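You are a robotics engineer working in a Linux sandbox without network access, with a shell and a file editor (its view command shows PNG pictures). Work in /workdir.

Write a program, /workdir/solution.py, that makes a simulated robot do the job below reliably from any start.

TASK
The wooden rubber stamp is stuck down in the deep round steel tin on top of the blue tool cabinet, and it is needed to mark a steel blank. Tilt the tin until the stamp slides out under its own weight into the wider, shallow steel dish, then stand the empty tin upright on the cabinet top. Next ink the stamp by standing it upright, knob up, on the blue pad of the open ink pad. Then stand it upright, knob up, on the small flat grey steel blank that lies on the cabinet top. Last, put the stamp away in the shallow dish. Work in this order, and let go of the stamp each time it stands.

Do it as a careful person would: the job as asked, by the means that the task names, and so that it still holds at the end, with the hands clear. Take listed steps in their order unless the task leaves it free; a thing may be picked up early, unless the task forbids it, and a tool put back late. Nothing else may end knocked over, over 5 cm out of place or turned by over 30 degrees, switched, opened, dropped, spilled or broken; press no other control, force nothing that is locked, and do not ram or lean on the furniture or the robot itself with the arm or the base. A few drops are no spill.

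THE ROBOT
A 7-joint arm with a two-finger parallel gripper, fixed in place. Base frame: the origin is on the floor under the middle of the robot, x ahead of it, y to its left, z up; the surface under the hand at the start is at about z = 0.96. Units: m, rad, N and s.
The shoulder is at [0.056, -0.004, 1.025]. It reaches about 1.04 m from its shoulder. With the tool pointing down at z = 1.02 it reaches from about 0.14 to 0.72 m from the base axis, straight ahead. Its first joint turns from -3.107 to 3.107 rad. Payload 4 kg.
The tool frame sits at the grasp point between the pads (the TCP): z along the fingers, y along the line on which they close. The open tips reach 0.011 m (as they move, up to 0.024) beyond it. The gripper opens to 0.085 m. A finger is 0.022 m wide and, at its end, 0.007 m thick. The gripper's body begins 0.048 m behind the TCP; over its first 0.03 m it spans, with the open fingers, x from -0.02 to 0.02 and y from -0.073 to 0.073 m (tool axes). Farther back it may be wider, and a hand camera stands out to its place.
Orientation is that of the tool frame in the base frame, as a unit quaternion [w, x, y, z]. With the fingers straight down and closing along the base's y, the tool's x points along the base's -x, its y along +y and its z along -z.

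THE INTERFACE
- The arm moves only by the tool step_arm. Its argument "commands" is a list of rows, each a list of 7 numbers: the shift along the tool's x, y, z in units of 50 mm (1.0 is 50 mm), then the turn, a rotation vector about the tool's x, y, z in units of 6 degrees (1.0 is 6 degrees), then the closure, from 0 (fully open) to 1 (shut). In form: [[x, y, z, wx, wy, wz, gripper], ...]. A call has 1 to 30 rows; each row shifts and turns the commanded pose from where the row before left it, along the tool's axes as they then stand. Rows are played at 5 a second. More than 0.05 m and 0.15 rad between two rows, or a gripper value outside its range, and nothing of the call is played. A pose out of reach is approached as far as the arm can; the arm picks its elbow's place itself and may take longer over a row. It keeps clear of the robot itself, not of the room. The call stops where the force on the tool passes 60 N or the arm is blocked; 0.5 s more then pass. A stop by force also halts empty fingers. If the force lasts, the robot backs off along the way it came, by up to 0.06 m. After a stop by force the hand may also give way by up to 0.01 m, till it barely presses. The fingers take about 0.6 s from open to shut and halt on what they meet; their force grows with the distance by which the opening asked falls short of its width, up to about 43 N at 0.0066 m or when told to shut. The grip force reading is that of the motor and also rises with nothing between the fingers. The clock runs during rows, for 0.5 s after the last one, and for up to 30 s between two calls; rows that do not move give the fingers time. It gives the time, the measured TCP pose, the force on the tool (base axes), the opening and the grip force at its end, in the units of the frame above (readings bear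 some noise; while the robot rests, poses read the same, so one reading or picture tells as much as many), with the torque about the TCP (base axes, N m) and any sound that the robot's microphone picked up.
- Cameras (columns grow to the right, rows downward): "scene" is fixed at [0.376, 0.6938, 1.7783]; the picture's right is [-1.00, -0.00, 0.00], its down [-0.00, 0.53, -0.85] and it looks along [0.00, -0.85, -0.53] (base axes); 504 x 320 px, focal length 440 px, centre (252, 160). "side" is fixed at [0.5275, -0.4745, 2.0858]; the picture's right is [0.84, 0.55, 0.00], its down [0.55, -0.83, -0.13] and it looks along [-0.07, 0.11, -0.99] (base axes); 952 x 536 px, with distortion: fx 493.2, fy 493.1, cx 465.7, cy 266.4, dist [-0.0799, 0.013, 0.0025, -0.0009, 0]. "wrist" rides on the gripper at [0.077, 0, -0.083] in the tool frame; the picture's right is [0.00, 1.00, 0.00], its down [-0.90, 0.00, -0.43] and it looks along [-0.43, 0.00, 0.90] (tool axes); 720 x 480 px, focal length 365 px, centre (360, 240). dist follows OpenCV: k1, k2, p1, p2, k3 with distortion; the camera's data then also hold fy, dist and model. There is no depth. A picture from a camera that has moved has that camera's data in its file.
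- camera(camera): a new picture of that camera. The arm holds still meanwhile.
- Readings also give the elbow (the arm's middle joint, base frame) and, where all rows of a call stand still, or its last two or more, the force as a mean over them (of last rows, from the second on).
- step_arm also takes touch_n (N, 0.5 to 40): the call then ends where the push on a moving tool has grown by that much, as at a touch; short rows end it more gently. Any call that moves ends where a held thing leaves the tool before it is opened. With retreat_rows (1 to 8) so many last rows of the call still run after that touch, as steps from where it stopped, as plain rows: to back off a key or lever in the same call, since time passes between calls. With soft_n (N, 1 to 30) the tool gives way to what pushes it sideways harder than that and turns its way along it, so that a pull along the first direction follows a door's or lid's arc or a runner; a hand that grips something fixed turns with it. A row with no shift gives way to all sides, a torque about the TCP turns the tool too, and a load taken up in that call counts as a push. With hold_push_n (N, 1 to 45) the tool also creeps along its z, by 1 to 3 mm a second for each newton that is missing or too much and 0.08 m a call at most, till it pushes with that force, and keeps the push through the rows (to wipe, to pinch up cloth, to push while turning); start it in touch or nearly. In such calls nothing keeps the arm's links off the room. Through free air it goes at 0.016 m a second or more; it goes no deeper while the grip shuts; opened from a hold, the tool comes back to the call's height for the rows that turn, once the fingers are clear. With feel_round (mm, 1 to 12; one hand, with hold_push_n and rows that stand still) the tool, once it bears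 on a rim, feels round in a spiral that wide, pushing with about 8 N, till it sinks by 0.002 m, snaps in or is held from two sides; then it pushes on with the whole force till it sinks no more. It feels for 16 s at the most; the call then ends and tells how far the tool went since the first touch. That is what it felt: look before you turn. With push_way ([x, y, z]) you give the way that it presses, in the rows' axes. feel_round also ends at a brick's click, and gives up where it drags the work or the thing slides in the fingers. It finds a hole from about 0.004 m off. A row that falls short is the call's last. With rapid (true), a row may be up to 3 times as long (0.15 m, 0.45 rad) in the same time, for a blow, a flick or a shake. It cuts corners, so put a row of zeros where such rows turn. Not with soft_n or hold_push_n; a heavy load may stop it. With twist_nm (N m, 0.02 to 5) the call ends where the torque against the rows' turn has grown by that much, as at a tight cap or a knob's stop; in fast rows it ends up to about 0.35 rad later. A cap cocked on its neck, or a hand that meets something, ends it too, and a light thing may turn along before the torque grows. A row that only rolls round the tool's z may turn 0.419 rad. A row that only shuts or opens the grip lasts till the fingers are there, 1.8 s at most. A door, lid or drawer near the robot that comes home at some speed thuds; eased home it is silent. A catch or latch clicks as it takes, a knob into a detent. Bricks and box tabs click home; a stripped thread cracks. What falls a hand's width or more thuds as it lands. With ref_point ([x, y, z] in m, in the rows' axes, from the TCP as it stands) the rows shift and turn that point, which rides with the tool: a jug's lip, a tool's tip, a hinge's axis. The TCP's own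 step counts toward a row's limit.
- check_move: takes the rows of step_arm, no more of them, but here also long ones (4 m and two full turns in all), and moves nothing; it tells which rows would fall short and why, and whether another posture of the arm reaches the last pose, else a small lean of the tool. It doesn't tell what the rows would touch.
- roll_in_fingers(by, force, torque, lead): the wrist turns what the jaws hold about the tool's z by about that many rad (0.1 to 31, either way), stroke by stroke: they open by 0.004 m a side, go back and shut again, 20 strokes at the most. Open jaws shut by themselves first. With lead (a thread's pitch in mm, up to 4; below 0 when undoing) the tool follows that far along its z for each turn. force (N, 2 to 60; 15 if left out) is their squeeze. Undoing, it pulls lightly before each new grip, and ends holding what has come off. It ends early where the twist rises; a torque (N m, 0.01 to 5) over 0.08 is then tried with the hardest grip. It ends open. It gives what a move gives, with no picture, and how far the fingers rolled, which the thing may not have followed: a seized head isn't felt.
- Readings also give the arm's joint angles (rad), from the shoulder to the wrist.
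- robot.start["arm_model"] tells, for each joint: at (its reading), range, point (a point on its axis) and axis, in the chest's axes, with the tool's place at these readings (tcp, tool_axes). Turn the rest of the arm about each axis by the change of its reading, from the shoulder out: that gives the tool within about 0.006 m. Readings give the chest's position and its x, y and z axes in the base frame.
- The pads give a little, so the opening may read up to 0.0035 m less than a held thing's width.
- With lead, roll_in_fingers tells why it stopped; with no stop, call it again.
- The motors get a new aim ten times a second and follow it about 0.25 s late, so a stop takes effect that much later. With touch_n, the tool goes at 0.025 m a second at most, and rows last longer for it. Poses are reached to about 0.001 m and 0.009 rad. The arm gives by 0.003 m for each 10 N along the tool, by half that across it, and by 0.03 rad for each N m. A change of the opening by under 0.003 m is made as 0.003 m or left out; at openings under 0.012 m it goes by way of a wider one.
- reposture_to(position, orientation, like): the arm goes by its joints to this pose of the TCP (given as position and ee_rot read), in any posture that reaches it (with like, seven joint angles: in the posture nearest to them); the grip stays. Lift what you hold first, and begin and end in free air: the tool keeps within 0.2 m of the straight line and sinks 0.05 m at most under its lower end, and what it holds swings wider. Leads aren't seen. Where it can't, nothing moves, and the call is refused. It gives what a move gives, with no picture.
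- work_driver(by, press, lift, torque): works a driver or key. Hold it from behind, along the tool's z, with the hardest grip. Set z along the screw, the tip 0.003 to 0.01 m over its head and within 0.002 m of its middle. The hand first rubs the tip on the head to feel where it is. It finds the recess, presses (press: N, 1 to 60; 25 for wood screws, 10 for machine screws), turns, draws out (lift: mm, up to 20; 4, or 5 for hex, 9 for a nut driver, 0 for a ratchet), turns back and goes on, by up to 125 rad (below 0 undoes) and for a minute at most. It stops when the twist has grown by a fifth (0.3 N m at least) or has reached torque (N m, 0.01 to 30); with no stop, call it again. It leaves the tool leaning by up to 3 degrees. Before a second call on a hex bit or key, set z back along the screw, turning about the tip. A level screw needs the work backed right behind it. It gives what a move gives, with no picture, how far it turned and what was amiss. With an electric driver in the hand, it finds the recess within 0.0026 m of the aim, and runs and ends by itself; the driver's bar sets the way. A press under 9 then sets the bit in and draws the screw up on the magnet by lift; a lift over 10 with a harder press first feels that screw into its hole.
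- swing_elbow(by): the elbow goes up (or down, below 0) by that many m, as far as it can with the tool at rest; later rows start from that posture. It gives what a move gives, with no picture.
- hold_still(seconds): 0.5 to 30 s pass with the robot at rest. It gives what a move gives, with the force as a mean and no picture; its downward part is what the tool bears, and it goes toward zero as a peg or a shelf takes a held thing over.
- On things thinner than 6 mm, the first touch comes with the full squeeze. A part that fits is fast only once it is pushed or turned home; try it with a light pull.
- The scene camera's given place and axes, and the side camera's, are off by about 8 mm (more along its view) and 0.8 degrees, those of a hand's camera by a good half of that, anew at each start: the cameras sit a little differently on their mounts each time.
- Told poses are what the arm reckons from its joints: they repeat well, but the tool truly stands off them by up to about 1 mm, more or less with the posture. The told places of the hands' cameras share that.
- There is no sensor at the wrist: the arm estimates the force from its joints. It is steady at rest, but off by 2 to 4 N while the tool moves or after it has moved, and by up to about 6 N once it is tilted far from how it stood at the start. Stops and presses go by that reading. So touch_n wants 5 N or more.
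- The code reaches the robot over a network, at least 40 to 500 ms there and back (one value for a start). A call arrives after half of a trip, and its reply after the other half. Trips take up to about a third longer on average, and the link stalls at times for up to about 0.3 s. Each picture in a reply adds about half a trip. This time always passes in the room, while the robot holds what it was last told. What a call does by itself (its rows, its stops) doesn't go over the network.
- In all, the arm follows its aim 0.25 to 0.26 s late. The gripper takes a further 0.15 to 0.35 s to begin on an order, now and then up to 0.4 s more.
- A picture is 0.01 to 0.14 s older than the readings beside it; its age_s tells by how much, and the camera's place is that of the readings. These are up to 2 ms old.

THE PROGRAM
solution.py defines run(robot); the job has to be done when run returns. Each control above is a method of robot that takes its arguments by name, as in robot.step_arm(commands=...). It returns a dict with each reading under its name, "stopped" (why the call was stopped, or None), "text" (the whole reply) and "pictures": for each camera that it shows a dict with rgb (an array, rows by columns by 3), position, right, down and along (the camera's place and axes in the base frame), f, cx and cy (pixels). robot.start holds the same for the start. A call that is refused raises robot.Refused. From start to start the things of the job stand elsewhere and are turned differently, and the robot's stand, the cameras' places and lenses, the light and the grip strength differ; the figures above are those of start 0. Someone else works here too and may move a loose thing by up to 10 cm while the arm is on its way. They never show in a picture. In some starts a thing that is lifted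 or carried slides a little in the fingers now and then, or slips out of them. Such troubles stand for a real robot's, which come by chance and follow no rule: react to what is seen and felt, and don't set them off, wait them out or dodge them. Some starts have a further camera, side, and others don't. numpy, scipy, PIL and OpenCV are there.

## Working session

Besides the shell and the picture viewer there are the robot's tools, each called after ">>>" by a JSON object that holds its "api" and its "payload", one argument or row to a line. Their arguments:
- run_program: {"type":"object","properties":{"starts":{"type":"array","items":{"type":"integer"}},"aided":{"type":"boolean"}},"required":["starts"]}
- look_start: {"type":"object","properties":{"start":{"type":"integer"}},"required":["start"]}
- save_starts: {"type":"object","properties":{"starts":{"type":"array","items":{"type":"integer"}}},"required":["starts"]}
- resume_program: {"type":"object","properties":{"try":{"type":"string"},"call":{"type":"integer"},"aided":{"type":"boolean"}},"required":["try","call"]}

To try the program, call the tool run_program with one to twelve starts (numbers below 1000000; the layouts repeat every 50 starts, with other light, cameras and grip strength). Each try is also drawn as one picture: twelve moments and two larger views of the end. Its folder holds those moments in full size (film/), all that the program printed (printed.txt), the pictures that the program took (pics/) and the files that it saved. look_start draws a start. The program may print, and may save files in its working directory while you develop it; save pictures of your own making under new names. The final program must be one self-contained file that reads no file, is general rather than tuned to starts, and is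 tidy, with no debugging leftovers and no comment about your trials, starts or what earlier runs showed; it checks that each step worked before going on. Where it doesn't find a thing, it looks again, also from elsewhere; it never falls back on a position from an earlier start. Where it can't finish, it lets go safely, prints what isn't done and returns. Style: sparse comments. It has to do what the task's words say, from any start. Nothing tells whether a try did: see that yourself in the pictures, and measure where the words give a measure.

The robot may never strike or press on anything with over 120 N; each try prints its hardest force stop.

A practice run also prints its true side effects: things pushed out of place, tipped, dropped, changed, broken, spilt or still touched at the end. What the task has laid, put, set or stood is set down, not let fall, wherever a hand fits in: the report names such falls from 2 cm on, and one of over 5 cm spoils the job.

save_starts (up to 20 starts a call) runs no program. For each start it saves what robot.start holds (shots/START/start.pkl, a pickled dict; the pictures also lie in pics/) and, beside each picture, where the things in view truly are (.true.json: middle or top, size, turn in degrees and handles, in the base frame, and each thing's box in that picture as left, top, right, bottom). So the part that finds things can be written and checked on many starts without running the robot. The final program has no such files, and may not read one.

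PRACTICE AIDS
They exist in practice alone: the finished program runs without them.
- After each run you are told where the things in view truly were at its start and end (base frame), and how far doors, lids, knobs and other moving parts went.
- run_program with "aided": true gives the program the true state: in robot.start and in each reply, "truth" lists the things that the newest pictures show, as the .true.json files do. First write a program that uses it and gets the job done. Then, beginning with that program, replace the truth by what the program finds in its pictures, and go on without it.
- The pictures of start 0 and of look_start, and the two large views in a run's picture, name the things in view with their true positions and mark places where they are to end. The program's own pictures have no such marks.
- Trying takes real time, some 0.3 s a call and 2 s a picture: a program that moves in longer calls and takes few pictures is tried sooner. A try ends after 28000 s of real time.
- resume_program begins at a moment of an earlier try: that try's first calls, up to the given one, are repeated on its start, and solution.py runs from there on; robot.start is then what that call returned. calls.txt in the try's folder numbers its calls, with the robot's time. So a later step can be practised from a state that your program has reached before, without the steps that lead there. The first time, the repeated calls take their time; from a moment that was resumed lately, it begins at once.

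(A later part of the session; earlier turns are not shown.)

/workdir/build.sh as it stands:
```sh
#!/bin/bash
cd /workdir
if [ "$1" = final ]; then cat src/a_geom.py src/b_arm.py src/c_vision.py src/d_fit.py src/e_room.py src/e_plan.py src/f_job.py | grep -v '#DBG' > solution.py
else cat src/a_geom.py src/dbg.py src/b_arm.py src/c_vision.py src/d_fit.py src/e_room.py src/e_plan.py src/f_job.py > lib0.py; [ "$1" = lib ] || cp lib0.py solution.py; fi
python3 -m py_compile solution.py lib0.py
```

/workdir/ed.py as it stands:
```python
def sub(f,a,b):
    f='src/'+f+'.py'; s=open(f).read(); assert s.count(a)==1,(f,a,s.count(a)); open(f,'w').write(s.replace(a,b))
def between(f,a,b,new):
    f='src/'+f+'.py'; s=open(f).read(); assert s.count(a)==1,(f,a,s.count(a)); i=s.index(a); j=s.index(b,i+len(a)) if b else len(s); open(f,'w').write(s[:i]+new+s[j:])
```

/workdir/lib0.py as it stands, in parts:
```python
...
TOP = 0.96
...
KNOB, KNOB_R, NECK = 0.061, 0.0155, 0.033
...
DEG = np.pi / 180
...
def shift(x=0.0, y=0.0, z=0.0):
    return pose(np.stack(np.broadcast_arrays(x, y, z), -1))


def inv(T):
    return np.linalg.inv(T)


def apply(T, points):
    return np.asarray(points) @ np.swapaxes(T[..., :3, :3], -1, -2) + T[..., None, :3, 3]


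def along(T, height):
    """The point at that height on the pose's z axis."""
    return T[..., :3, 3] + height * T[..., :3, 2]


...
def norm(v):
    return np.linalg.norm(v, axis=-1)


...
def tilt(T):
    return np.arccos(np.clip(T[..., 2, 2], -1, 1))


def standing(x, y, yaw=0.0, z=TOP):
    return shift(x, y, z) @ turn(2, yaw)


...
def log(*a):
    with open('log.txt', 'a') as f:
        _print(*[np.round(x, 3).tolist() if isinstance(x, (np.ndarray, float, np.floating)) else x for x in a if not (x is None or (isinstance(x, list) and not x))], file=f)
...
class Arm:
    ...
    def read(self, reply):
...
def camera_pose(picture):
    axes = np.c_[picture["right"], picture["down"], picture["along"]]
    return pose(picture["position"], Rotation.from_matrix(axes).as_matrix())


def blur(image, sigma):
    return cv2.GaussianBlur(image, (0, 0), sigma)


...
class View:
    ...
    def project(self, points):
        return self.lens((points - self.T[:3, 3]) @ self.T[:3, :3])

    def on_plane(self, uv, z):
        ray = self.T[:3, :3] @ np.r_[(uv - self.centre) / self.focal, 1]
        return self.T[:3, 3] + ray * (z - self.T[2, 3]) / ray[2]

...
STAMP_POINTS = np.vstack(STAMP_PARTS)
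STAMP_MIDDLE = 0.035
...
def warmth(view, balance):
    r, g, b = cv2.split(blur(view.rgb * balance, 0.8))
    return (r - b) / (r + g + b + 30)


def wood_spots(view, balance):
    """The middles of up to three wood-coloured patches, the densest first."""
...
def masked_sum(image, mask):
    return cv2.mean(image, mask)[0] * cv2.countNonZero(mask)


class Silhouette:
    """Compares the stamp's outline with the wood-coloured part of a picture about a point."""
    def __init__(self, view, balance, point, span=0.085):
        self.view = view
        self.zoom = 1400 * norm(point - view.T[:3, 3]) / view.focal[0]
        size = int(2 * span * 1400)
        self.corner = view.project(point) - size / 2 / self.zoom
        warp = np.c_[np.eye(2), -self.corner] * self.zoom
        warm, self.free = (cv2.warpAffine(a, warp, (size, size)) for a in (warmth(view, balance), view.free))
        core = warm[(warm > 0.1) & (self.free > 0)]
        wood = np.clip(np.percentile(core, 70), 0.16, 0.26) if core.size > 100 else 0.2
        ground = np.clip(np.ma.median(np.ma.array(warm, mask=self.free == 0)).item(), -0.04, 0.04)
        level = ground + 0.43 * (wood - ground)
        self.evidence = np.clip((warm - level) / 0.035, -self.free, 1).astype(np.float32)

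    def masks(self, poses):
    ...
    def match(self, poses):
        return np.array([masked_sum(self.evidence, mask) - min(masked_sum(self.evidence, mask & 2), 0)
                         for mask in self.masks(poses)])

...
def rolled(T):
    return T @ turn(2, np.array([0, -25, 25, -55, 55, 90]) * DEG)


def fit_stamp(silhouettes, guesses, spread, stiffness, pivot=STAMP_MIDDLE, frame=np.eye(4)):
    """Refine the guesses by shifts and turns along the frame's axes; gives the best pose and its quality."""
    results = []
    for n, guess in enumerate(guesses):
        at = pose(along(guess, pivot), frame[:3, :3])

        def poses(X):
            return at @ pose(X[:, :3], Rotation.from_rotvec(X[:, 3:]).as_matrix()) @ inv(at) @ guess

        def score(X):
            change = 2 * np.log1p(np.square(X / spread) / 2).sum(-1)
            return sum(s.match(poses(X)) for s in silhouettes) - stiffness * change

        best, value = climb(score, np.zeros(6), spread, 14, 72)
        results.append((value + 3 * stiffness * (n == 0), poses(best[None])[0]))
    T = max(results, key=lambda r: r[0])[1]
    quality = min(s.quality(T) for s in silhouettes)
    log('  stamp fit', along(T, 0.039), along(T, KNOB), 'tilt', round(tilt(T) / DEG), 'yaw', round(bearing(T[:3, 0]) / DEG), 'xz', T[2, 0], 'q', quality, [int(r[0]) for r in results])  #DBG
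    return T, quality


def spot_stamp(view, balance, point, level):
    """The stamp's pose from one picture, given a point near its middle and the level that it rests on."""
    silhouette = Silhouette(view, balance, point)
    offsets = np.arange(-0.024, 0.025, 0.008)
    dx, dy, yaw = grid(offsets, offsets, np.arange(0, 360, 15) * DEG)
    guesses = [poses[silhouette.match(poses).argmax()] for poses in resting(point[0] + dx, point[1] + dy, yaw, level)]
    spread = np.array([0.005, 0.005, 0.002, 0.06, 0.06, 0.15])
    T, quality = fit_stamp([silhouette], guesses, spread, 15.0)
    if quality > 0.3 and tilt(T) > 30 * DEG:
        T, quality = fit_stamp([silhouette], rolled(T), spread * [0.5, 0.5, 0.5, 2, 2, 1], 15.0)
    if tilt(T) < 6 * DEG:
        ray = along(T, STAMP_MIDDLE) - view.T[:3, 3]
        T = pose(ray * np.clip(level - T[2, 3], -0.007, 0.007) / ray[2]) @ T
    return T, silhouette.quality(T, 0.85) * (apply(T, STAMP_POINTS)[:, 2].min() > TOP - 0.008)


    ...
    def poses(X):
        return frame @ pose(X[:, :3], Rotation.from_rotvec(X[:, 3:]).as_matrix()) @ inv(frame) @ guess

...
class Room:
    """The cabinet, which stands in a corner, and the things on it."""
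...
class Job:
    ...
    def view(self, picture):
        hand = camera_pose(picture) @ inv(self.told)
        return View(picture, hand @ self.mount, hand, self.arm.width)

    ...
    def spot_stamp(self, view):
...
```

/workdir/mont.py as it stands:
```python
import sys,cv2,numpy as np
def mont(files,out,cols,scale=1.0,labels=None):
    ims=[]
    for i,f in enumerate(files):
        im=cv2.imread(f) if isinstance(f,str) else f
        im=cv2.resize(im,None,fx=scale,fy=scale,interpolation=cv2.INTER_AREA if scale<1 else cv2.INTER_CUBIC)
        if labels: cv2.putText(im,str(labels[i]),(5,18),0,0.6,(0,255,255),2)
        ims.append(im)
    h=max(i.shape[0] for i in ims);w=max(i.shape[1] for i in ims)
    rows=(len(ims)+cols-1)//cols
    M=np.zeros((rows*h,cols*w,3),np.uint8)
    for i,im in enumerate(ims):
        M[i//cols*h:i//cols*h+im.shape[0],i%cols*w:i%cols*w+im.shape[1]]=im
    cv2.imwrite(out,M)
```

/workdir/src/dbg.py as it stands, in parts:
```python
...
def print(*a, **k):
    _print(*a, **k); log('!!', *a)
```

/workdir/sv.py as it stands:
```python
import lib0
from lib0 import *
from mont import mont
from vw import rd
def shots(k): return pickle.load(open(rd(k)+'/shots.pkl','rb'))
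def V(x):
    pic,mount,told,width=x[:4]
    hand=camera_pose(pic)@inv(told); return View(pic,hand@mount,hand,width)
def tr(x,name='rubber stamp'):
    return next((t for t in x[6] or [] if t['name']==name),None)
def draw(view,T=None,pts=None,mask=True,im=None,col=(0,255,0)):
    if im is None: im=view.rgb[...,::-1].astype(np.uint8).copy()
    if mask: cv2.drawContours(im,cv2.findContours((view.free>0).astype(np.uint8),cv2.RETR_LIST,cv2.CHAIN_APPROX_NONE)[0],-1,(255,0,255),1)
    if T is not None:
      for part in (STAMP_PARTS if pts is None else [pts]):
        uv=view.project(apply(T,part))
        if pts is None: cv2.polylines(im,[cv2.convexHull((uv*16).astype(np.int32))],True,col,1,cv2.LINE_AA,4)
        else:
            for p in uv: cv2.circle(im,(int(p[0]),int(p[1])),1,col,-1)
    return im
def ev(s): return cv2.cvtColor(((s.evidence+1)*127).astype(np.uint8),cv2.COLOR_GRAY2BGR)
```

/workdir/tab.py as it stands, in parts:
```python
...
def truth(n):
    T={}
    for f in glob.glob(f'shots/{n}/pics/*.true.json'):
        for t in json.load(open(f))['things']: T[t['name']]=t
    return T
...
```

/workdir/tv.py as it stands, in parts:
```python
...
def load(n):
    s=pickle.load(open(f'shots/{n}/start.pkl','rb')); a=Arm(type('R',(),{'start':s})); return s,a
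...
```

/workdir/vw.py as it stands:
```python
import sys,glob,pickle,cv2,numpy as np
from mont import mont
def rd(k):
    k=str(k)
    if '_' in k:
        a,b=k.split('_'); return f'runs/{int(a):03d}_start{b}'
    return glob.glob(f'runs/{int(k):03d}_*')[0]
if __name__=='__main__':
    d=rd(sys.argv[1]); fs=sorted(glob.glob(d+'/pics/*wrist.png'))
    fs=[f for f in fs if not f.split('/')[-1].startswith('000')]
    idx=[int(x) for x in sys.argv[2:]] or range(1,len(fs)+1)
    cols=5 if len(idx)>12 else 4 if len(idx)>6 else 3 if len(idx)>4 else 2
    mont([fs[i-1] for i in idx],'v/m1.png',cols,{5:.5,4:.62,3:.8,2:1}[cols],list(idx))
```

```bash
cd /workdir && export OMP_NUM_THREADS=1 OPENBLAS_NUM_THREADS=1 && cat src/dbg.py && cat > t50.py <<'E'
from sv import *
S=shots('26_441'); x=S[28]; v=V(x); bal=x[7]; print(bal)
w=warmth(v,bal)
im=draw(v)
for uv in wood_spots(v,bal):
    cv2.circle(im,tuple(map(int,uv)),5,(0,0,255),2); print(uv, v.on_plane(uv,TOP+.039))
s=Silhouette(v,bal,np.array([0.472,0.068,1.0]))
e=cv2.resize(ev(s),(480,480))
wi=cv2.applyColorMap((np.clip((w+0.05)/0.35,0,1)*255).astype(np.uint8),cv2.COLORMAP_JET)
cv2.imwrite('v/m1.png',np.hstack([im[:,120:600],wi[:,120:600],e]))
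E
python3 t50.py; ls runs | wc -l; ls runs/*/shots.pkl | wc -l; grep -l 'stamp fit' t*.py; ls -t t*.py | head -20
```

```text
import pickle, time
USUAL = ('stopped', 'text', 't', 'position', 'ee_rot', 'contact_force', 'ft_torque', 'width', 'grip_force', 'joint angles', 'elbow', "joints allow a turn about the tool's z of", 'chest position', 'chest axes', 'truth', 'pictures')
STOP_AFTER = 9
_print = print
def log(*a):
    with open('log.txt', 'a') as f:
        _print(*[np.round(x, 3).tolist() if isinstance(x, (np.ndarray, float, np.floating)) else x for x in a if not (x is None or (isinstance(x, list) and not x))], file=f)
def print(*a, **k):
    _print(*a, **k); log('!!', *a)
[0.97773033 1.0046834  1.0184495 ]
[363 237] [0.476836   0.06486331 0.999     ]
[456 292] [0.42419587 0.09592622 0.999     ]
[382 350] [0.46598661 0.12897587 0.999     ]
159
140
t44.py
te.py
t50.py
t47.py
t45.py
t46.py
t44.py
t43.py
tqA.py
t42.py
tp.py
tpB.py
tpA.py
t41.py
t40.py
tq.py
t39.py
t38.py
t37.py
t36.py
t35.py
t34.py
```

View /workdir/v/m1.png

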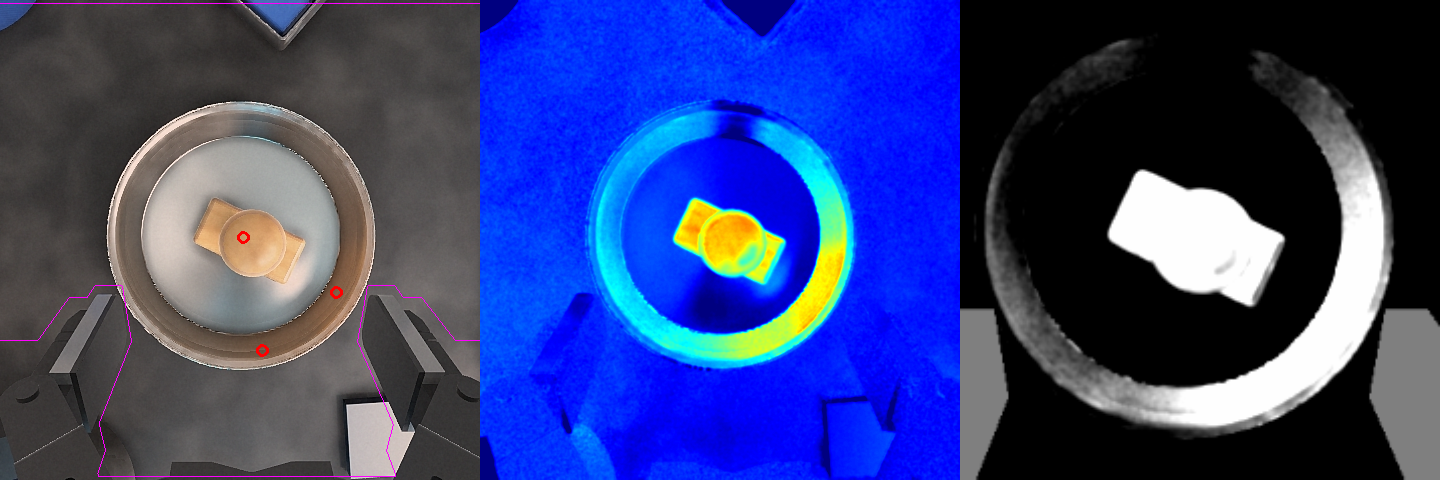

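```bash
cd /workdir && cat te.py; echo ------; cat t44.py; echo -----; cat tab.py; grep -l "'truth'" /dev/null; python3 - <<'E'
import glob,pickle
for r in range(1,27):
    ds=glob.glob(f'/workdir/runs/{r:03d}_*')
    print(r,len(ds),sum(1 for d in ds if glob.glob(d+'/shots.pkl')), end=' | ')
E
```

```text
# offline evaluation of stamp fits on logged pictures
from sv import *
import sys
lib0.log=lambda *a:None
def errs(T,t):
    ek=along(T,KNOB)-t['handles'][0]; ec=along(T,.039)-t['centre']
    dy=wrap(bearing(T[:3,0])-t['yaw']*DEG,np.pi)/DEG
    return np.round(ek*1000).astype(int).tolist(),np.round(ec*1000).astype(int).tolist(),round(tilt(T)/DEG-t['tilt']),round(dy),max(norm(ek),norm(ec))*1000
def one(a):
    mode,k=a; out=[]; S=shots(k); known={}
    for i,x in enumerate(S):
        for t in x[6] or []: known[t['name']]=t
        t=tr(x); v=V(x)
        if mode=='held' and x[4]=='stamp' and t:
            T,q=fit_held_stamp(v,x[7],x[5]); out.append((k,i+1,*errs(T,t),q,errs(v.hand@x[5],t)[-1]))
        if mode=='spot' and x[4] is None and x[3]>0.08 and i>10:
            j=Job.__new__(Job); j.balance=x[7]; c=known['tool cabinet top']
            j.room=Room(None,standing(*c['top'][:2],c['yaw']*DEG))
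            for n,m in (('dish','steel parts dish'),('pad','ink pad'),('blank','short steel blank')):
                if m in known: j.room.things[n]=standing(*known[m]['centre'][:2],known[m]['yaw']*DEG)@shift(0,-.036*(n=='pad'),0)
            T=j.spot_stamp(v); t=known['rubber stamp']
            uv=v.project(np.array(t['centre'])); vis=tr(x) is not None and 60<uv[0]<660 and 60<uv[1]<300
            if T is None:
                if vis: out.append((k,i+1,'MISSED',0,0,0,99,0,uv.round()))
            else:
                q=Silhouette(v,x[7],along(T,.035)).quality(T); out.append((k,i+1,*errs(T,t),q,'vis' if vis else 'edge'))
    return out
if __name__=='__main__':
    from multiprocessing import Pool
    mode=sys.argv[1]; ks=[]
    for r in sys.argv[2:]: ks+=[r] if '_' in r else [f"{r}_{d.split('start')[1]}" for d in sorted(__import__('glob').glob(f'runs/{int(r):03d}_*'))]
    with Pool(2) as P: R=sum(P.map(one,[(mode,k) for k in ks],1),[])
    e=np.array([r[6] for r in R]); print(len(R),'median %.1f p90 %.1f'%(np.median(e),np.percentile(e,90)),'q p10 %.2f'%np.percentile([r[7] for r in R],10))
    for r in R:
        if r[6]>4 or abs(r[4])>4 or abs(r[5])>5 or r[7]<.7: print(*[round(a,2) if isinstance(a,float) else a for a in r])
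------
import sys,lib0,glob,re,ast
from lib0 import *
lib0.log=lambda *a:None
def one(f):
    L=open(f).read().split('\n'); out=[]
    try: shots=pickle.load(open(f[:-7]+'shots.pkl','rb'))
    except: return out
    rng=np.random.default_rng(0)
    m=[re.match(r'cabinet (\[.*\]) (\S+)',l) for l in L if l.startswith('cabinet')][-1]; cab=standing(*ast.literal_eval(m.group(1)),float(m.group(2))*DEG)
    for i in range(3,len(L)-1):
        if L[i].startswith('  find') and L[i-1].startswith('  stamp fit') and L[i-2].startswith('picture') and 'w 0.085' not in L[i-3] and L[i-3].startswith('  move'):
            name=L[i].split()[1]
            good=[re.match(r'  find \w+ (\[.*\]) (\S+) (\S+)',l) for l in L[:i] if l.startswith('  find '+name)]
            good=[g for g in good if float(g.group(3))>0.9][-1]
            T=standing(*ast.literal_eval(good.group(1)),float(good.group(2))*DEG)
            if 'DISPLACE '+name in '\n'.join(L[i-12:i]): continue
            pic,mount,told,width,load,held,_,bal=shots[int(L[i-2].split()[1])-1]
            hand=camera_pose(pic)@inv(told); v=View(pic,hand@mount,hand,width).past(apply(hand@held,STAMP_POINTS))
            r=[find(v,name,cab,{},T,0.006,0.1)[1]]
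            for d in (0.015,0.025,0.05):
                a=rng.uniform(0,7); r.append(find(v,name,cab,{},shift(d*np.cos(a),d*np.sin(a))@T,0.006,0.1)[1])
            out.append((name,r))
    return out
if __name__=='__main__':
    from multiprocessing import Pool
    with Pool(2) as P: R=sum(P.map(one,sorted(glob.glob('runs/02[12]_*/log.txt')+glob.glob('runs/01[56]_*/log.txt'))),[])
    for name in ('pad','blank','dish'):
        A=np.array([r for n,r in R if n==name]); print(name,len(A),'true',np.sort(A[:,0])[:8].round(2),*[np.percentile(A[:,k],[50,80,100]).round(2) for k in (1,2,3)])
-----
import pickle,json,glob,os,sys
import numpy as np
def truth(n):
    T={}
    for f in glob.glob(f'shots/{n}/pics/*.true.json'):
        for t in json.load(open(f))['things']: T[t['name']]=t
    return T
if __name__=='__main__':
  for n in sorted(int(x) for x in os.listdir('shots')):
    s=pickle.load(open(f'shots/{n}/start.pkl','rb'))
    T=truth(n)
    g=lambda k: T[k].get('centre',T[k].get('top'))[:2] if k in T else None
    d=np.array(g('steel parts dish'))-g('scrap tin')
    print(n,np.round(s['position'][:2],2),len(s['pictures']),'cab',g('tool cabinet top'),T['tool cabinet top']['yaw'],'tin',g('scrap tin'),'dish',g('steel parts dish'),'%.3f %d'%(np.hypot(*d),np.degrees(np.arctan2(d[1],d[0]))),'pad',g('ink pad'),'bl',g('short steel blank'),[k for k in T if k not in('tool cabinet top','scrap tin','steel parts dish','ink pad','short steel blank','rubber stamp','top tool cabinet drawer')], len({str(T[k]['size']) for k in T if 'size' in T[k]}&{'[0.11, 0.11, 0.075]','[0.15, 0.146, 0.042]','[0.062, 0.032, 0.078]','[0.11, 0.144, 0.016]','[0.1, 0.05, 0.008]'}))
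1 0 0 | 2 0 0 | 3 0 0 | 4 1 0 | 5 1 0 | 6 1 0 | 7 1 0 | 8 1 0 | 9 1 1 | 10 6 6 | 11 4 4 | 12 8 8 | 13 12 12 | 14 12 12 | 15 12 12 | 16 12 12 | 17 12 11 | 18 8 8 | 19 6 6 | 20 8 8 | 21 12 12 | 22 8 8 | 23 1 0 | 24 8 8 | 25 12 0 | 26 12 12 | 
```

```bash
cd /workdir && export OMP_NUM_THREADS=1 OPENBLAS_NUM_THREADS=1 && cp -r src src_final1 && cp lib0.py libF1.py && python3 - <<'E'
from ed import *
sub('src/d_fit.py','''    T, quality = fit_stamp([silhouette], guesses, spread, 15.0)
    if quality > 0.3''','''    fits = [fit_stamp([silhouette], [guess], spread, 15.0) for guess in guesses]
    T, quality = max(fits, key=lambda fit: silhouette.match(fit[0][None])[0] * max(fit[1], 0))
    if quality > 0.3''')
E
./build.sh lib && cat > t51.py <<'E'
import sys,glob,pickle,re,ast,numpy as np
import lib0,libF1
from lib0 import *
from tab import truth
lib0.log=libF1.log=lambda *a:None
def one(d):
    out=[]
    try: S=pickle.load(open(d+'/shots.pkl','rb'))
    except Exception: return out
    L=open(d+'/log.txt').read().split('\n'); n=int(d.split('start')[1]); Tr=truth(n%50)
    c=Tr['tool cabinet top']
    idx=[]
    cur=None
    for l in L:
        if l.startswith('picture'): cur=int(l.split()[1])
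        if l.startswith('  stamp fit') and cur not in idx: idx.append(cur)
    for i in idx:
        x=S[i-1]
        if len(x)<8 or x[4] is not None or x[3]<0.08: continue
        known=dict(Tr); 
        for y in S[:i]:
            for t in y[6] or []: known[t['name']]=t
        res=[]
        for M in (libF1,lib0):
            j=M.Job.__new__(M.Job); j.balance=x[7]; j.room=M.Room(None,standing(*c['top'][:2],c['yaw']*DEG))
            for k,m in (('dish','steel parts dish'),('pad','ink pad'),('blank','short steel blank')):
                j.room.things[k]=standing(*known[m]['centre'][:2],known[m]['yaw']*DEG)@shift(0,-.036*(k=='pad'),0)
            hand=camera_pose(x[0])@inv(x[2]); v=M.View(x[0],hand@x[1],hand,x[3])
            T=j.spot_stamp(v)
            q=-1 if T is None else M.Silhouette(v,x[7],along(T,.035)).quality(T)
            t=next((t for t in x[6] or [] if t['name']=='rubber stamp'),None)
            e=-1 if t is None or T is None else 1000*max(norm(along(T,KNOB)-t['handles'][0]),norm(along(T,.039)-t['centre']))
            res.append((T,q,e))
        out.append((d[5:],i,res))
    return out
if __name__=='__main__':
    from multiprocessing import Pool
    ds=sorted(sum((glob.glob(f'runs/{int(r):03d}_*') for r in sys.argv[1:]),[]))
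    with Pool(2) as P: R=sum(P.map(one,ds,1),[])
    pickle.dump(R,open('res51.pkl','wb'))
    print(len(R))
    for d,i,(a,b) in R:
        diff=(a[0] is None)!=(b[0] is None) or a[0] is not None and norm(along(a[0]-b[0],KNOB))>0.002
        if diff or b[2]>6 or 0<b[1]<0.75: print(d,i,'old q %.2f e %.0f'%a[1:],'new q %.2f e %.0f'%b[1:],'DIFF' if diff else '')
E
time timeout 570 python3 t51.py 26 24 22 21
```

```text
226
021_start206 24 old q 0.60 e -1 new q 0.60 e -1 
021_start216 35 old q 0.73 e -1 new q 0.73 e -1 
022_start220 39 old q 0.71 e 4 new q 0.71 e 4 
022_start222 33 old q 0.75 e 6 new q 0.75 e 6 
022_start222 34 old q 0.84 e 6 new q 0.84 e 6 
022_start225 42 old q 0.74 e 2 new q 0.74 e 2 
024_start219 42 old q 0.92 e 7 new q 0.92 e 7 
024_start219 46 old q 0.83 e 8 new q 0.83 e 8 
024_start235 25 old q 0.56 e 29 new q 0.56 e 29 
024_start238 28 old q 1.00 e 7 new q 1.00 e 7 
026_start441 29 old q 0.50 e 39 new q 0.50 e 39 
026_start443 23 old q 0.68 e 5 new q 0.68 e 5 Traceback (most recent call last):
  File "<stdin>", line 2, in <module>
  File "/workdir/ed.py", line 2, in sub
    f='src/'+f+'.py'; s=open(f).read(); assert s.count(a)==1,(f,a,s.count(a)); open(f,'w').write(s.replace(a,b))
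                        ~~~~^^^
FileNotFoundError: [Errno 2] No such file or directory: 'src/src/d_fit.py.py'

real	3m37.155s
user	6m47.117s
sys	0m11.867s
```

```bash
cd /workdir && export OMP_NUM_THREADS=1 OPENBLAS_NUM_THREADS=1 && python3 - <<'E'
from ed import *
sub('d_fit','''    T, quality = fit_stamp([silhouette], guesses, spread, 15.0)
    if quality > 0.3''','''    fits = [fit_stamp([silhouette], [guess], spread, 15.0) for guess in guesses]
    T, quality = max(fits, key=lambda fit: silhouette.match(fit[0][None])[0] * max(fit[1], 0))
    if quality > 0.3''')
E
./build.sh lib && time timeout 570 python3 t51.py 26 24 22 21
```

```text
226
021_start206 24 old q 0.60 e -1 new q 0.60 e -1 
021_start216 35 old q 0.73 e -1 new q 0.73 e -1 
022_start220 39 old q 0.71 e 4 new q -1.00 e -1 DIFF
022_start222 33 old q 0.75 e 6 new q 0.75 e 6 
022_start222 34 old q 0.84 e 6 new q 0.84 e 6 
022_start225 42 old q 0.74 e 2 new q 0.74 e 2 
024_start219 42 old q 0.92 e 7 new q 0.93 e 8 
024_start219 46 old q 0.83 e 8 new q 0.83 e 8 
024_start235 25 old q 0.56 e 29 new q 0.55 e 32 DIFF
024_start238 28 old q 1.00 e 7 new q 1.00 e 7 
026_start441 29 old q 0.50 e 39 new q 0.94 e 1 DIFF
026_start443 23 old q 0.68 e 5 new q 0.68 e 5 
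real	3m37.487s
user	6m49.091s
sys	0m11.713s
```

```bash
cd /workdir && cat > t52.py <<'E'
from sv import *
import sys
R={(d,i):r for d,i,r in pickle.load(open('res51.pkl','rb'))}
rows=[]
for a in sys.argv[1:]:
    k,i=a.split(':'); i=int(i); x=shots(k)[i-1]; v=V(x); r=R[(rd(k)[5:],i)]
    im=draw(v,r[0][0],col=(0,0,255)); im=draw(v,r[1][0],im=im)
    T=r[1][0] if r[1][0] is not None else r[0][0]
    uv=v.project(along(T,.035)); w=warmth(v,x[7])
    wi=cv2.applyColorMap((np.clip((w+0.05)/0.35,0,1)*255).astype(np.uint8),cv2.COLORMAP_JET)
    c=lambda m: cv2.resize(cv2.getRectSubPix(m,(240,240),tuple(map(float,uv))),(340,340))
    t=np.vstack([c(im),c(wi)]); cv2.putText(t,a,(2,14),0,0.5,(0,255,255),1); rows.append(t)
cv2.imwrite('v/m1.png',np.hstack(rows))
E
python3 t52.py 24_235:25 21_206:24 26_443:23 26_441:29
```

```text
(no output)
```

View /workdir/v/m1.png

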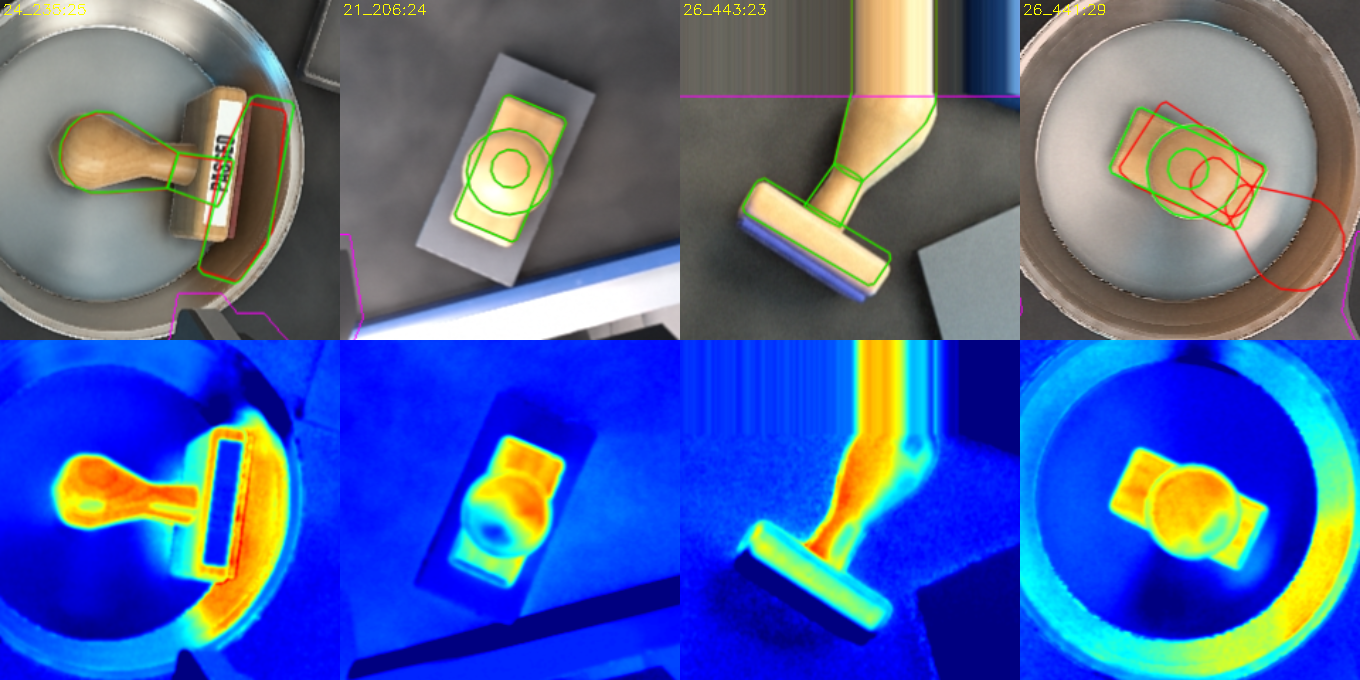

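```bash
cd /workdir && export OMP_NUM_THREADS=1 OPENBLAS_NUM_THREADS=1 && cat > t53.py <<'E'
# build a data set of free-hand stamp pictures
import sys,glob,pickle,numpy as np
from lib0 import *
from tab import truth
D=[]
for d in sorted(glob.glob('runs/0[12]*')):
    try: S=pickle.load(open(d+'/shots.pkl','rb'))
    except Exception: continue
    L=open(d+'/log.txt').read().split('\n'); n=int(d.split('start')[1]); Tr=truth(n%50); c=Tr['tool cabinet top']; idx=[]; cur=None
    for l in L:
        if l.startswith('picture'): cur=int(l.split()[1])
        if l.startswith('  stamp fit') and cur not in idx: idx.append(cur)
    for i in idx:
        x=S[i-1]
        if len(x)<8 or x[4] is not None or x[3]<0.08 or not x[6]: continue
        t=next((t for t in x[6] if t['name']=='rubber stamp'),None)
        if t is None: continue
        known=dict(Tr)
        for y in S[:i]:
            for u in y[6] or []: known[u['name']]=u
        th={k:standing(*known[m]['centre'][:2],known[m]['yaw']*DEG)@shift(0,-.036*(k=='pad'),0) for k,m in (('dish','steel parts dish'),('pad','ink pad'),('blank','short steel blank'))}
        hand=camera_pose(x[0])@inv(x[2])
        pic=dict(x[0]); pic['rgb']=np.asarray(pic['rgb'],np.uint8)
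        D.append(dict(key=f'{int(d[5:8])}_{n}:{i}',pic=pic,cam=hand@x[1],hand=hand,w=x[3],bal=x[7],cab=standing(*c['top'][:2],c['yaw']*DEG),th=th,t=t,dish=norm(th['dish'][:2,3]-t['centre'][:2])<0.085))
pickle.dump(D,open('/tmp/D.pkl','wb')); print(len(D),sum(d['dish'] for d in D))
E
python3 t53.py; cat > t54.py <<'E'
import sys,pickle,importlib,numpy as np
M=importlib.import_module(sys.argv[1]); M.log=lambda *a:None
from lib0 import along,norm,KNOB,TOP,apply,STAMP_POINTS
D=pickle.load(open('/tmp/D.pkl','rb'))
def one(i):
    d=D[i]; j=M.Job.__new__(M.Job); j.balance=d['bal']; j.room=M.Room(None,d['cab'],d['th']); j.things=j.room.things
    v=M.View(d['pic'],d['cam'],d['hand'],d['w']); T=j.spot_stamp(v); t=d['t']
    uv=v.project(np.array([t['centre'],t['handles'][0]])); vis=bool(np.all((uv>[40,40])&(uv<[680,330])))
    if T is None: return d['key'],None,-1,99,vis
    return d['key'],T,M.Silhouette(v,d['bal'],along(T,.035)).quality(T,.85),1000*max(norm(along(T,KNOB)-t['handles'][0]),norm(along(T,.039)-t['centre'])),vis
if __name__=='__main__':
    from multiprocessing import Pool
    sel=sys.argv[3:]
    I=[i for i,d in enumerate(D) if not sel or d['key'] in sel or ('dish' in sel and d['dish']) or ('rest' in sel and not d['dish'])]
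    with Pool(2) as P: R=P.map(one,I,4)
    pickle.dump(R,open(f'/tmp/R_{sys.argv[2]}.pkl','wb'))
    e=np.array([r[3] for r in R if r[4]]); q=np.array([r[2] for r in R if r[4]])
    print(len(R),len(e),'e',np.percentile(e,[50,90,97]).round(1),'q',np.percentile(q,[1,10,50]).round(2))
    print(*[f'{r[0]} q{r[2]:.2f} e{r[3]:.0f}{"" if r[4] else "(edge)"} |' for r in R if r[3]>7 and (r[4] or r[3]!=99) or len(R)<20])
E
time timeout 560 python3 t54.py libF1 old
```

```text
Traceback (most recent call last):
  File "/workdir/t53.py", line 9, in <module>
    L=open(d+'/log.txt').read().split('\n'); n=int(d.split('start')[1]); Tr=truth(n%50); c=Tr['tool cabinet top']; idx=[]; cur=None
      ~~~~^^^^^^^^^^^^^^
FileNotFoundError: [Errno 2] No such file or directory: 'runs/010_start0/log.txt'
Traceback (most recent call last):
  File "/workdir/t54.py", line 4, in <module>
    D=pickle.load(open('/tmp/D.pkl','rb'))
                  ~~~~^^^^^^^^^^^^^^^^^^^
FileNotFoundError: [Errno 2] No such file or directory: '/tmp/D.pkl'

real	0m0.616s
user	0m0.499s
sys	0m0.080s
```

```bash
cd /workdir && export OMP_NUM_THREADS=1 OPENBLAS_NUM_THREADS=1 && sed -i "s|L=open(d+'/log.txt')|L=open(d+('/log.txt' if glob.glob(d+'/log.txt') else '/printed.txt'))|" t53.py && python3 t53.py && time timeout 560 python3 t54.py libF1 old
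```

```text
469 235
469 453 e [1.6 2.6 4.2] q [0.75 0.9  0.95]
10_5:22 q-1.00 e99 | 13_12:26 q0.51 e47 | 24_219:46 q0.83 e8 | 24_235:25 q0.56 e29 | 24_238:28 q1.00 e7 | 26_441:29 q0.50 e39 |
real	3m49.530s
user	7m16.604s
sys	0m14.104s
```

```bash
cd /workdir && export OMP_NUM_THREADS=1 OPENBLAS_NUM_THREADS=1 && cat > t55.py <<'E'
from sv import *
import sys
D={d['key']:d for d in pickle.load(open('/tmp/D.pkl','rb'))}
R={r[0]:r for r in pickle.load(open(f'/tmp/R_{sys.argv[1]}.pkl','rb'))}
rows=[]
for a in sys.argv[2:]:
    d=D[a]; v=View(d['pic'],d['cam'],d['hand'],d['w']); T=R[a][1] if a in R else None
    im=draw(v,T); c0=np.array(d['t']['centre'])
    if T is not None: print(a,'lowest',apply(T,STAMP_POINTS)[:,2].min()-TOP,d['t']['tilt'])
    s=Silhouette(v,d['bal'],c0); uv=v.project(c0); n=int(s.evidence.shape[0]/s.zoom)
    t=np.vstack([cv2.resize(cv2.getRectSubPix(im,(n,n),tuple(map(float,uv))),(280,280)),cv2.resize(ev(s),(280,280))]); cv2.putText(t,a,(2,14),0,0.5,(0,255,255),1); rows.append(t)
cv2.imwrite('v/m1.png',np.hstack(rows))
E
python3 t55.py old 10_5:22 13_12:26 24_235:25 26_441:29 22_220:39 24_219:46
```

```text
13_12:26 lowest -0.004500188874816624 89
24_235:25 lowest 0.03672449787302623 89
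26_441:29 lowest 0.017053008230899058 0
22_220:39 lowest -0.007141958338707455 89
24_219:46 lowest -0.004258013600293098 81
```

View /workdir/v/m1.png

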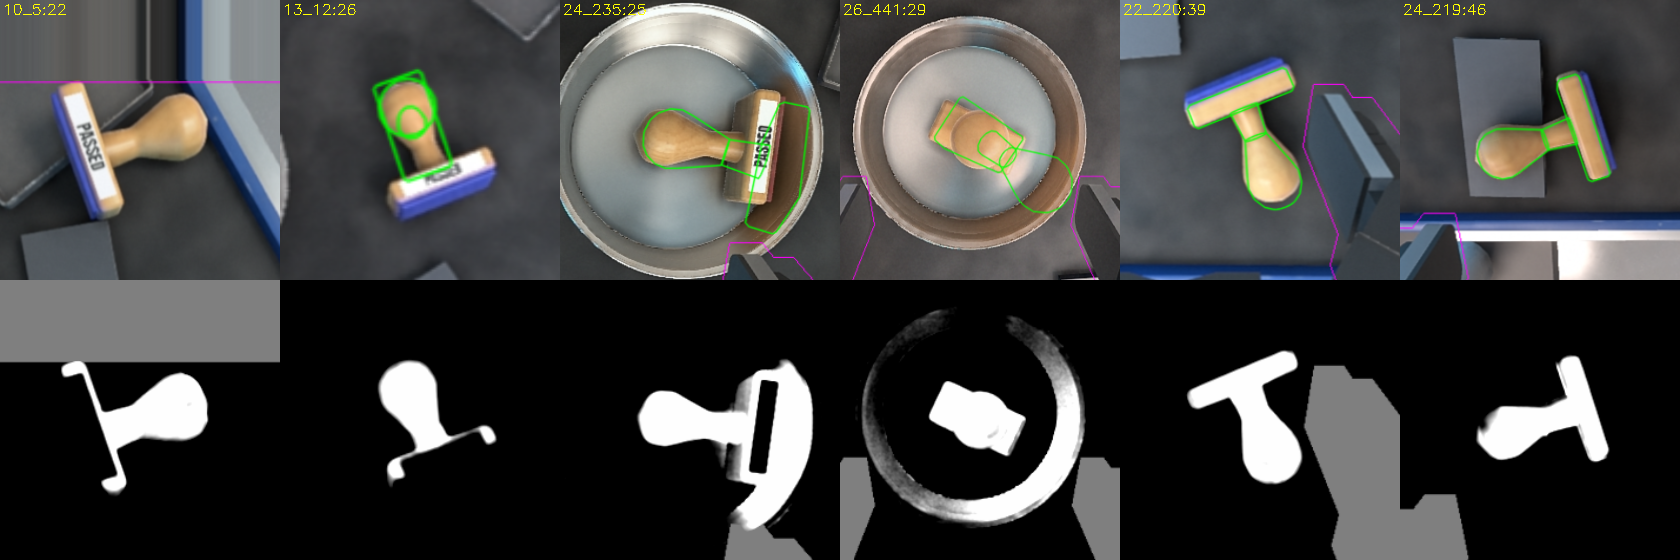

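```bash
cd /workdir && export OMP_NUM_THREADS=1 OPENBLAS_NUM_THREADS=1 && python3 - <<'E'
from ed import *
sub('d_fit','''def fit_stamp(silhouettes, guesses, spread, stiffness, pivot=STAMP_MIDDLE, frame=np.eye(4)):''','''def fit_stamp(silhouettes, guesses, spread, stiffness, pivot=STAMP_MIDDLE, frame=np.eye(4), level=np.inf):''')
sub('d_fit','''            change = 2 * np.log1p(np.square(X / spread) / 2).sum(-1)
            return sum(s.match(poses(X)) for s in silhouettes) - stiffness * change
''','''            tries, change = poses(X), 2 * np.log1p(np.square(X / spread) / 2).sum(-1)
            afloat = np.maximum(apply(tries, STAMP_POINTS)[..., 2].min(-1) - level - 0.006, 0)
            return sum(s.match(tries) for s in silhouettes) - stiffness * change - 4e4 * afloat
''')
sub('d_fit','''np.arange(-0.024, 0.025, 0.008)''','''np.linspace(-0.028, 0.028, 9)''')
sub('d_fit','''    fits = [fit_stamp([silhouette], [guess], spread, 15.0) for guess in guesses]
    T, quality = max(fits, key=lambda fit: silhouette.match(fit[0][None])[0] * max(fit[1], 0))
    if quality > 0.3 and tilt(T) > 30 * DEG:
        T, quality = fit_stamp([silhouette], rolled(T), spread * [0.5, 0.5, 0.5, 2, 2, 1], 15.0)
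''','''    fits = [fit_stamp([silhouette], [guess], spread, 15.0, level=level)[0] for guess in guesses]
    T = max(fits, key=lambda fit: silhouette.match(fit[None])[0] * max(silhouette.quality(fit, 0.85), 0))
    if silhouette.quality(T) > 0.3 and tilt(T) > 30 * DEG:
        T = fit_stamp([silhouette], rolled(T), spread * [0.5, 0.5, 0.5, 2, 2, 1], 15.0, level=level)[0]
''')
E
./build.sh lib && time python3 t54.py lib0 a 10_5:22 13_12:26 24_235:25 26_441:29 22_220:39 24_219:46 24_238:28 22_222:33 22_222:34 22_225:42 && python3 t55.py a 10_5:22 13_12:26 24_235:25 26_441:29 22_220:39 24_219:46
```

```text
10 9 e [ 7.3 99.  99. ] q [-1.   -1.    0.75]
10_5:22 q-1.00 e99 | 13_12:26 q-1.00 e99 | 22_220:39 q-1.00 e99(edge) | 22_222:33 q0.74 e6 | 22_222:34 q0.84 e6 | 22_225:42 q0.75 e2 | 24_219:46 q0.84 e8 | 24_235:25 q0.57 e19 | 24_238:28 q1.00 e7 | 26_441:29 q0.94 e1 |
24_235:25 lowest 0.024356378091600628 89
26_441:29 lowest 0.0159960557752592 0
24_219:46 lowest -0.005410997459363687 81
real	0m10.793s
user	0m18.691s
sys	0m0.756s
```

View /workdir/v/m1.png

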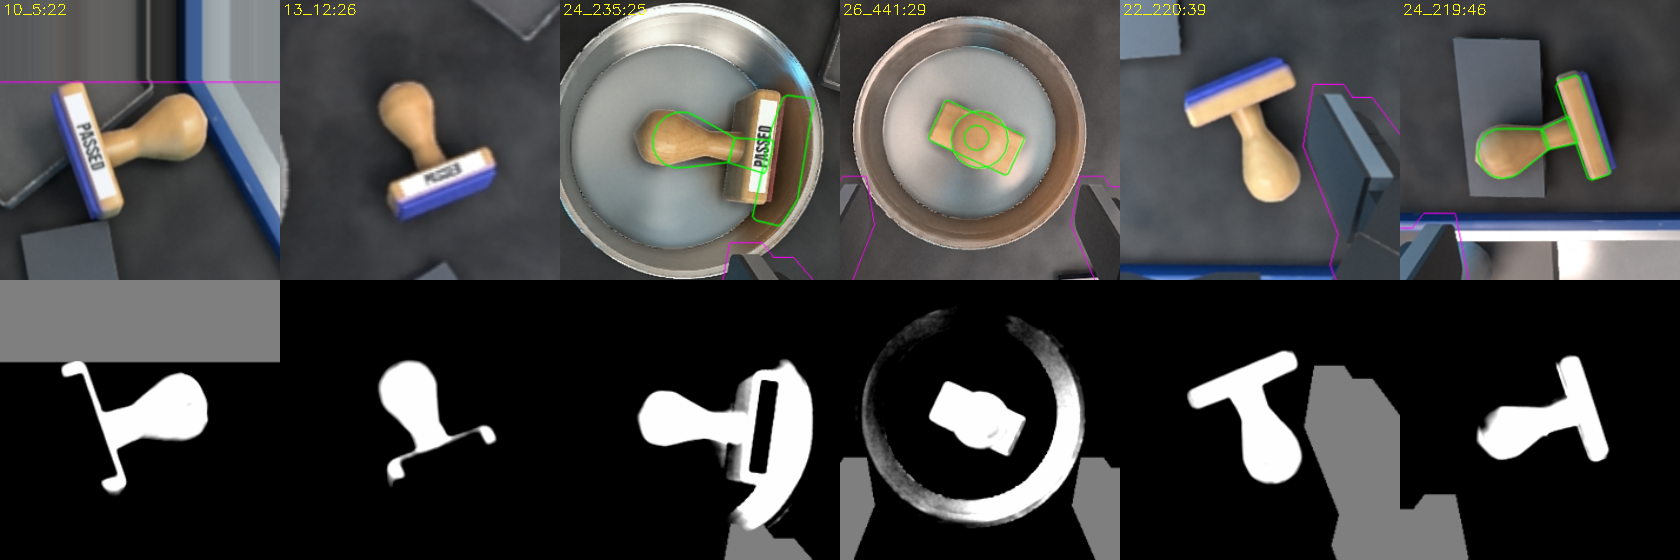

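```bash
cd /workdir && export OMP_NUM_THREADS=1 OPENBLAS_NUM_THREADS=1 && cat > t56.py <<'E'
import sys,lib0
from lib0 import *
import builtins
lib0.log=lambda *a: builtins.print(*[np.round(x,3) if isinstance(x,(np.ndarray,float,np.floating)) else x for x in a])
D={d['key']:d for d in pickle.load(open('/tmp/D.pkl','rb'))}
for k in sys.argv[1:]:
    d=D[k]; builtins.print(k,d['t']['centre'],d['t']['handles'],d['t']['tilt'],'cam',d['cam'][:3,3].round(3))
    j=Job.__new__(Job); j.balance=d['bal']; j.room=Room(None,d['cab'],d['th']); j.things=j.room.things
    v=View(d['pic'],d['cam'],d['hand'],d['w']); T=j.spot_stamp(v)
E
python3 t56.py 10_5:22 13_12:26 22_220:39 | head -60
```

```text
10_5:22 [0.345, -0.297, 0.978] [[0.323, -0.293, 0.975]] 97 cam [ 0.392 -0.195  1.205]
  stamp fit [ 0.316 -0.311  0.999] [ 0.316 -0.311  1.021] tilt 0 yaw 59 xz 0.002 q 0.532 [1596]
  stamp fit [ 0.342 -0.299  0.973] [ 0.32  -0.294  0.975] tilt 86 yaw -103 xz 0.128 q 0.712 [3065]
  stamp fit [ 0.314 -0.31   0.983] [ 0.326 -0.292  0.977] tilt 104 yaw -127 xz -0.969 q 0.691 [1783]
  stamp fit [ 0.341 -0.3    0.973] [ 0.32  -0.294  0.975] tilt 86 yaw -103 xz 0.285 q 0.746 [3175, 3061, 3112, 2963, 2883, 2966]
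13_12:26 [0.443, -0.428, 0.976] [[0.456, -0.445, 0.976]] 89 cam [ 0.434 -0.246  1.403]
  stamp fit [ 0.452 -0.431  0.998] [ 0.453 -0.426  1.019] tilt 14 yaw 123 xz -0.16 q 0.518 [1836]
  stamp fit [ 0.444 -0.432  0.974] [ 0.459 -0.448  0.979] tilt 76 yaw 40 xz -0.224 q 0.626 [1841]
  stamp fit [ 0.453 -0.438  0.978] [ 0.457 -0.454  0.963] tilt 131 yaw 117 xz -0.743 q 0.364 [1321]
  stamp fit [ 0.443 -0.432  0.974] [ 0.458 -0.447  0.979] tilt 77 yaw 41 xz -0.21 q 0.64 [1986, 1870, 1821, 1749, 1736, 1338]
  stamp fit [ 0.633 -0.561  0.978] [ 0.63  -0.546  0.994] tilt 44 yaw 27 xz -0.244 q 0.32 [1198]
  stamp fit [ 0.626 -0.575  0.975] [ 0.643 -0.562  0.971] tilt 100 yaw 124 xz 0.244 q 0.475 [2149]
  stamp fit [ 0.615 -0.575  0.971] [ 0.607 -0.591  0.958] tilt 124 yaw 3 xz -0.604 q 0.297 [1535]
  stamp fit [ 0.626 -0.575  0.975] [ 0.643 -0.562  0.971] tilt 100 yaw 124 xz 0.242 q 0.476 [2265, 2124, 2159, 1541, 2025, 1417]
22_220:39 [0.339, -0.141, 0.976] [[0.319, -0.149, 0.976]] 89 cam [ 0.398 -0.1    1.206]
  stamp fit [ 0.337 -0.138  0.997] [ 0.337 -0.138  1.019] tilt 2 yaw 27 xz 0.013 q 0.676 [2908]
  stamp fit [ 0.335 -0.141  0.972] [ 0.315 -0.149  0.975] tilt 81 yaw -68 xz 0.027 q 0.742 [3549]
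  stamp fit [ 0.336 -0.141  0.975] [ 0.317 -0.151  0.979] tilt 82 yaw 132 xz -0.877 q 0.725 [3087]
  stamp fit [ 0.335 -0.142  0.97 ] [ 0.315 -0.15   0.974] tilt 81 yaw -68 xz 0.027 q 0.768 [3677, 3648, 3646, 3565, 3574, 3466]
```

```bash
cd /workdir && export OMP_NUM_THREADS=1 OPENBLAS_NUM_THREADS=1 && python3 - <<'E'
from ed import *
sub('d_fit','''            afloat = np.maximum(apply(tries, STAMP_POINTS)[..., 2].min(-1) - level - 0.006, 0)
            return sum(s.match(tries) for s in silhouettes) - stiffness * change - 4e4 * afloat
''','''            lowest = apply(tries, STAMP_POINTS)[..., 2].min(-1)
            unsupported = np.abs(lowest - np.clip(lowest, TOP - 0.001, level + 0.006))
            return sum(s.match(tries) for s in silhouettes) - stiffness * change - 6e4 * unsupported
''')
E
./build.sh lib && K="10_5:22 13_12:26 24_235:25 26_441:29 22_220:39 24_219:46 24_238:28 22_222:33 22_222:34 22_225:42"; python3 t54.py lib0 a $K; cp lib0.py libG.py; python3 - <<'E'
s=open('/workdir/libG.py').read()
a='''        self.evidence = np.clip((warm - level) / 0.035, -self.free, 1).astype(np.float32)
'''
assert a in s
s=s.replace(a,a+'''        red = cv2.warpAffine(blur(view.rgb[..., 0], 1.5), warp, (size, size))
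        bright = np.percentile(red[(warm > 0.1) & (self.free > 0)], 70) if core.size > 100 else 1.0
        self.weighed = np.minimum(self.evidence, np.square(red / (0.9 * bright))).astype(np.float32)
''').replace('''masked_sum(self.evidence, mask) - min(masked_sum(self.evidence, mask & 2), 0)''','''masked_sum(self.weighed, mask) - min(masked_sum(self.weighed, mask & 2), 0)''')
open('/workdir/libG.py','w').write(s)
E
python3 t54.py libG b $K;  time timeout 500 python3 t54.py lib0 a
```

```text
10 9 e [ 3.9 13.8 16.8] q [0.54 0.57 0.78]
10_5:22 q0.69 e3 | 13_12:26 q0.53 e13 | 22_220:39 q0.62 e4(edge) | 22_222:33 q0.78 e4 | 22_222:34 q0.84 e6 | 22_225:42 q0.75 e2 | 24_219:46 q0.81 e6 | 24_235:25 q0.57 e18 | 24_238:28 q1.00 e1 | 26_441:29 q0.94 e1 |
10 9 e [ 3.5  8.4 11.4] q [0.54 0.66 0.81]
10_5:22 q0.69 e4 | 13_12:26 q0.53 e13 | 22_220:39 q0.63 e4(edge) | 22_222:33 q0.78 e4 | 22_222:34 q0.83 e3 | 22_225:42 q0.75 e2 | 24_219:46 q0.81 e6 | 24_235:25 q0.89 e2 | 24_238:28 q1.00 e7 | 26_441:29 q0.96 e2 |
469 453 e [1.6 2.7 4. ] q [0.75 0.9  0.95]
13_12:24 q0.61 e15(edge) | 13_12:26 q0.53 e13 | 22_220:44 q0.63 e8(edge) | 22_220:45 q0.79 e7 | 22_229:22 q0.58 e22 | 24_235:25 q0.57 e18 |
real	4m39.473s
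user	8m58.480s
sys	0m12.903s
```

```bash
cd /workdir && export OMP_NUM_THREADS=1 OPENBLAS_NUM_THREADS=1 && time timeout 560 python3 t54.py libG b; python3 t55.py b 13_12:24 13_12:26 22_220:44 22_220:45 22_229:22 24_235:25
```

```text
469 453 e [1.5 2.4 3.4] q [0.75 0.9  0.95]
13_12:24 q0.60 e15(edge) | 13_12:26 q0.53 e13 | 22_220:44 q0.64 e8(edge) | 24_219:42 q0.93 e8 | 24_238:28 q1.00 e7 |
13_12:24 lowest -0.0009975501666541486 89
13_12:26 lowest -0.0009271124524460328 89
22_220:44 lowest -0.0010611899037079597 89
22_220:45 lowest -0.000945126720515832 89
22_229:22 lowest 0.015354306648559413 89
24_235:25 lowest 0.01316138598075578 89
real	4m22.057s
user	8m24.969s
sys	0m12.163s
```

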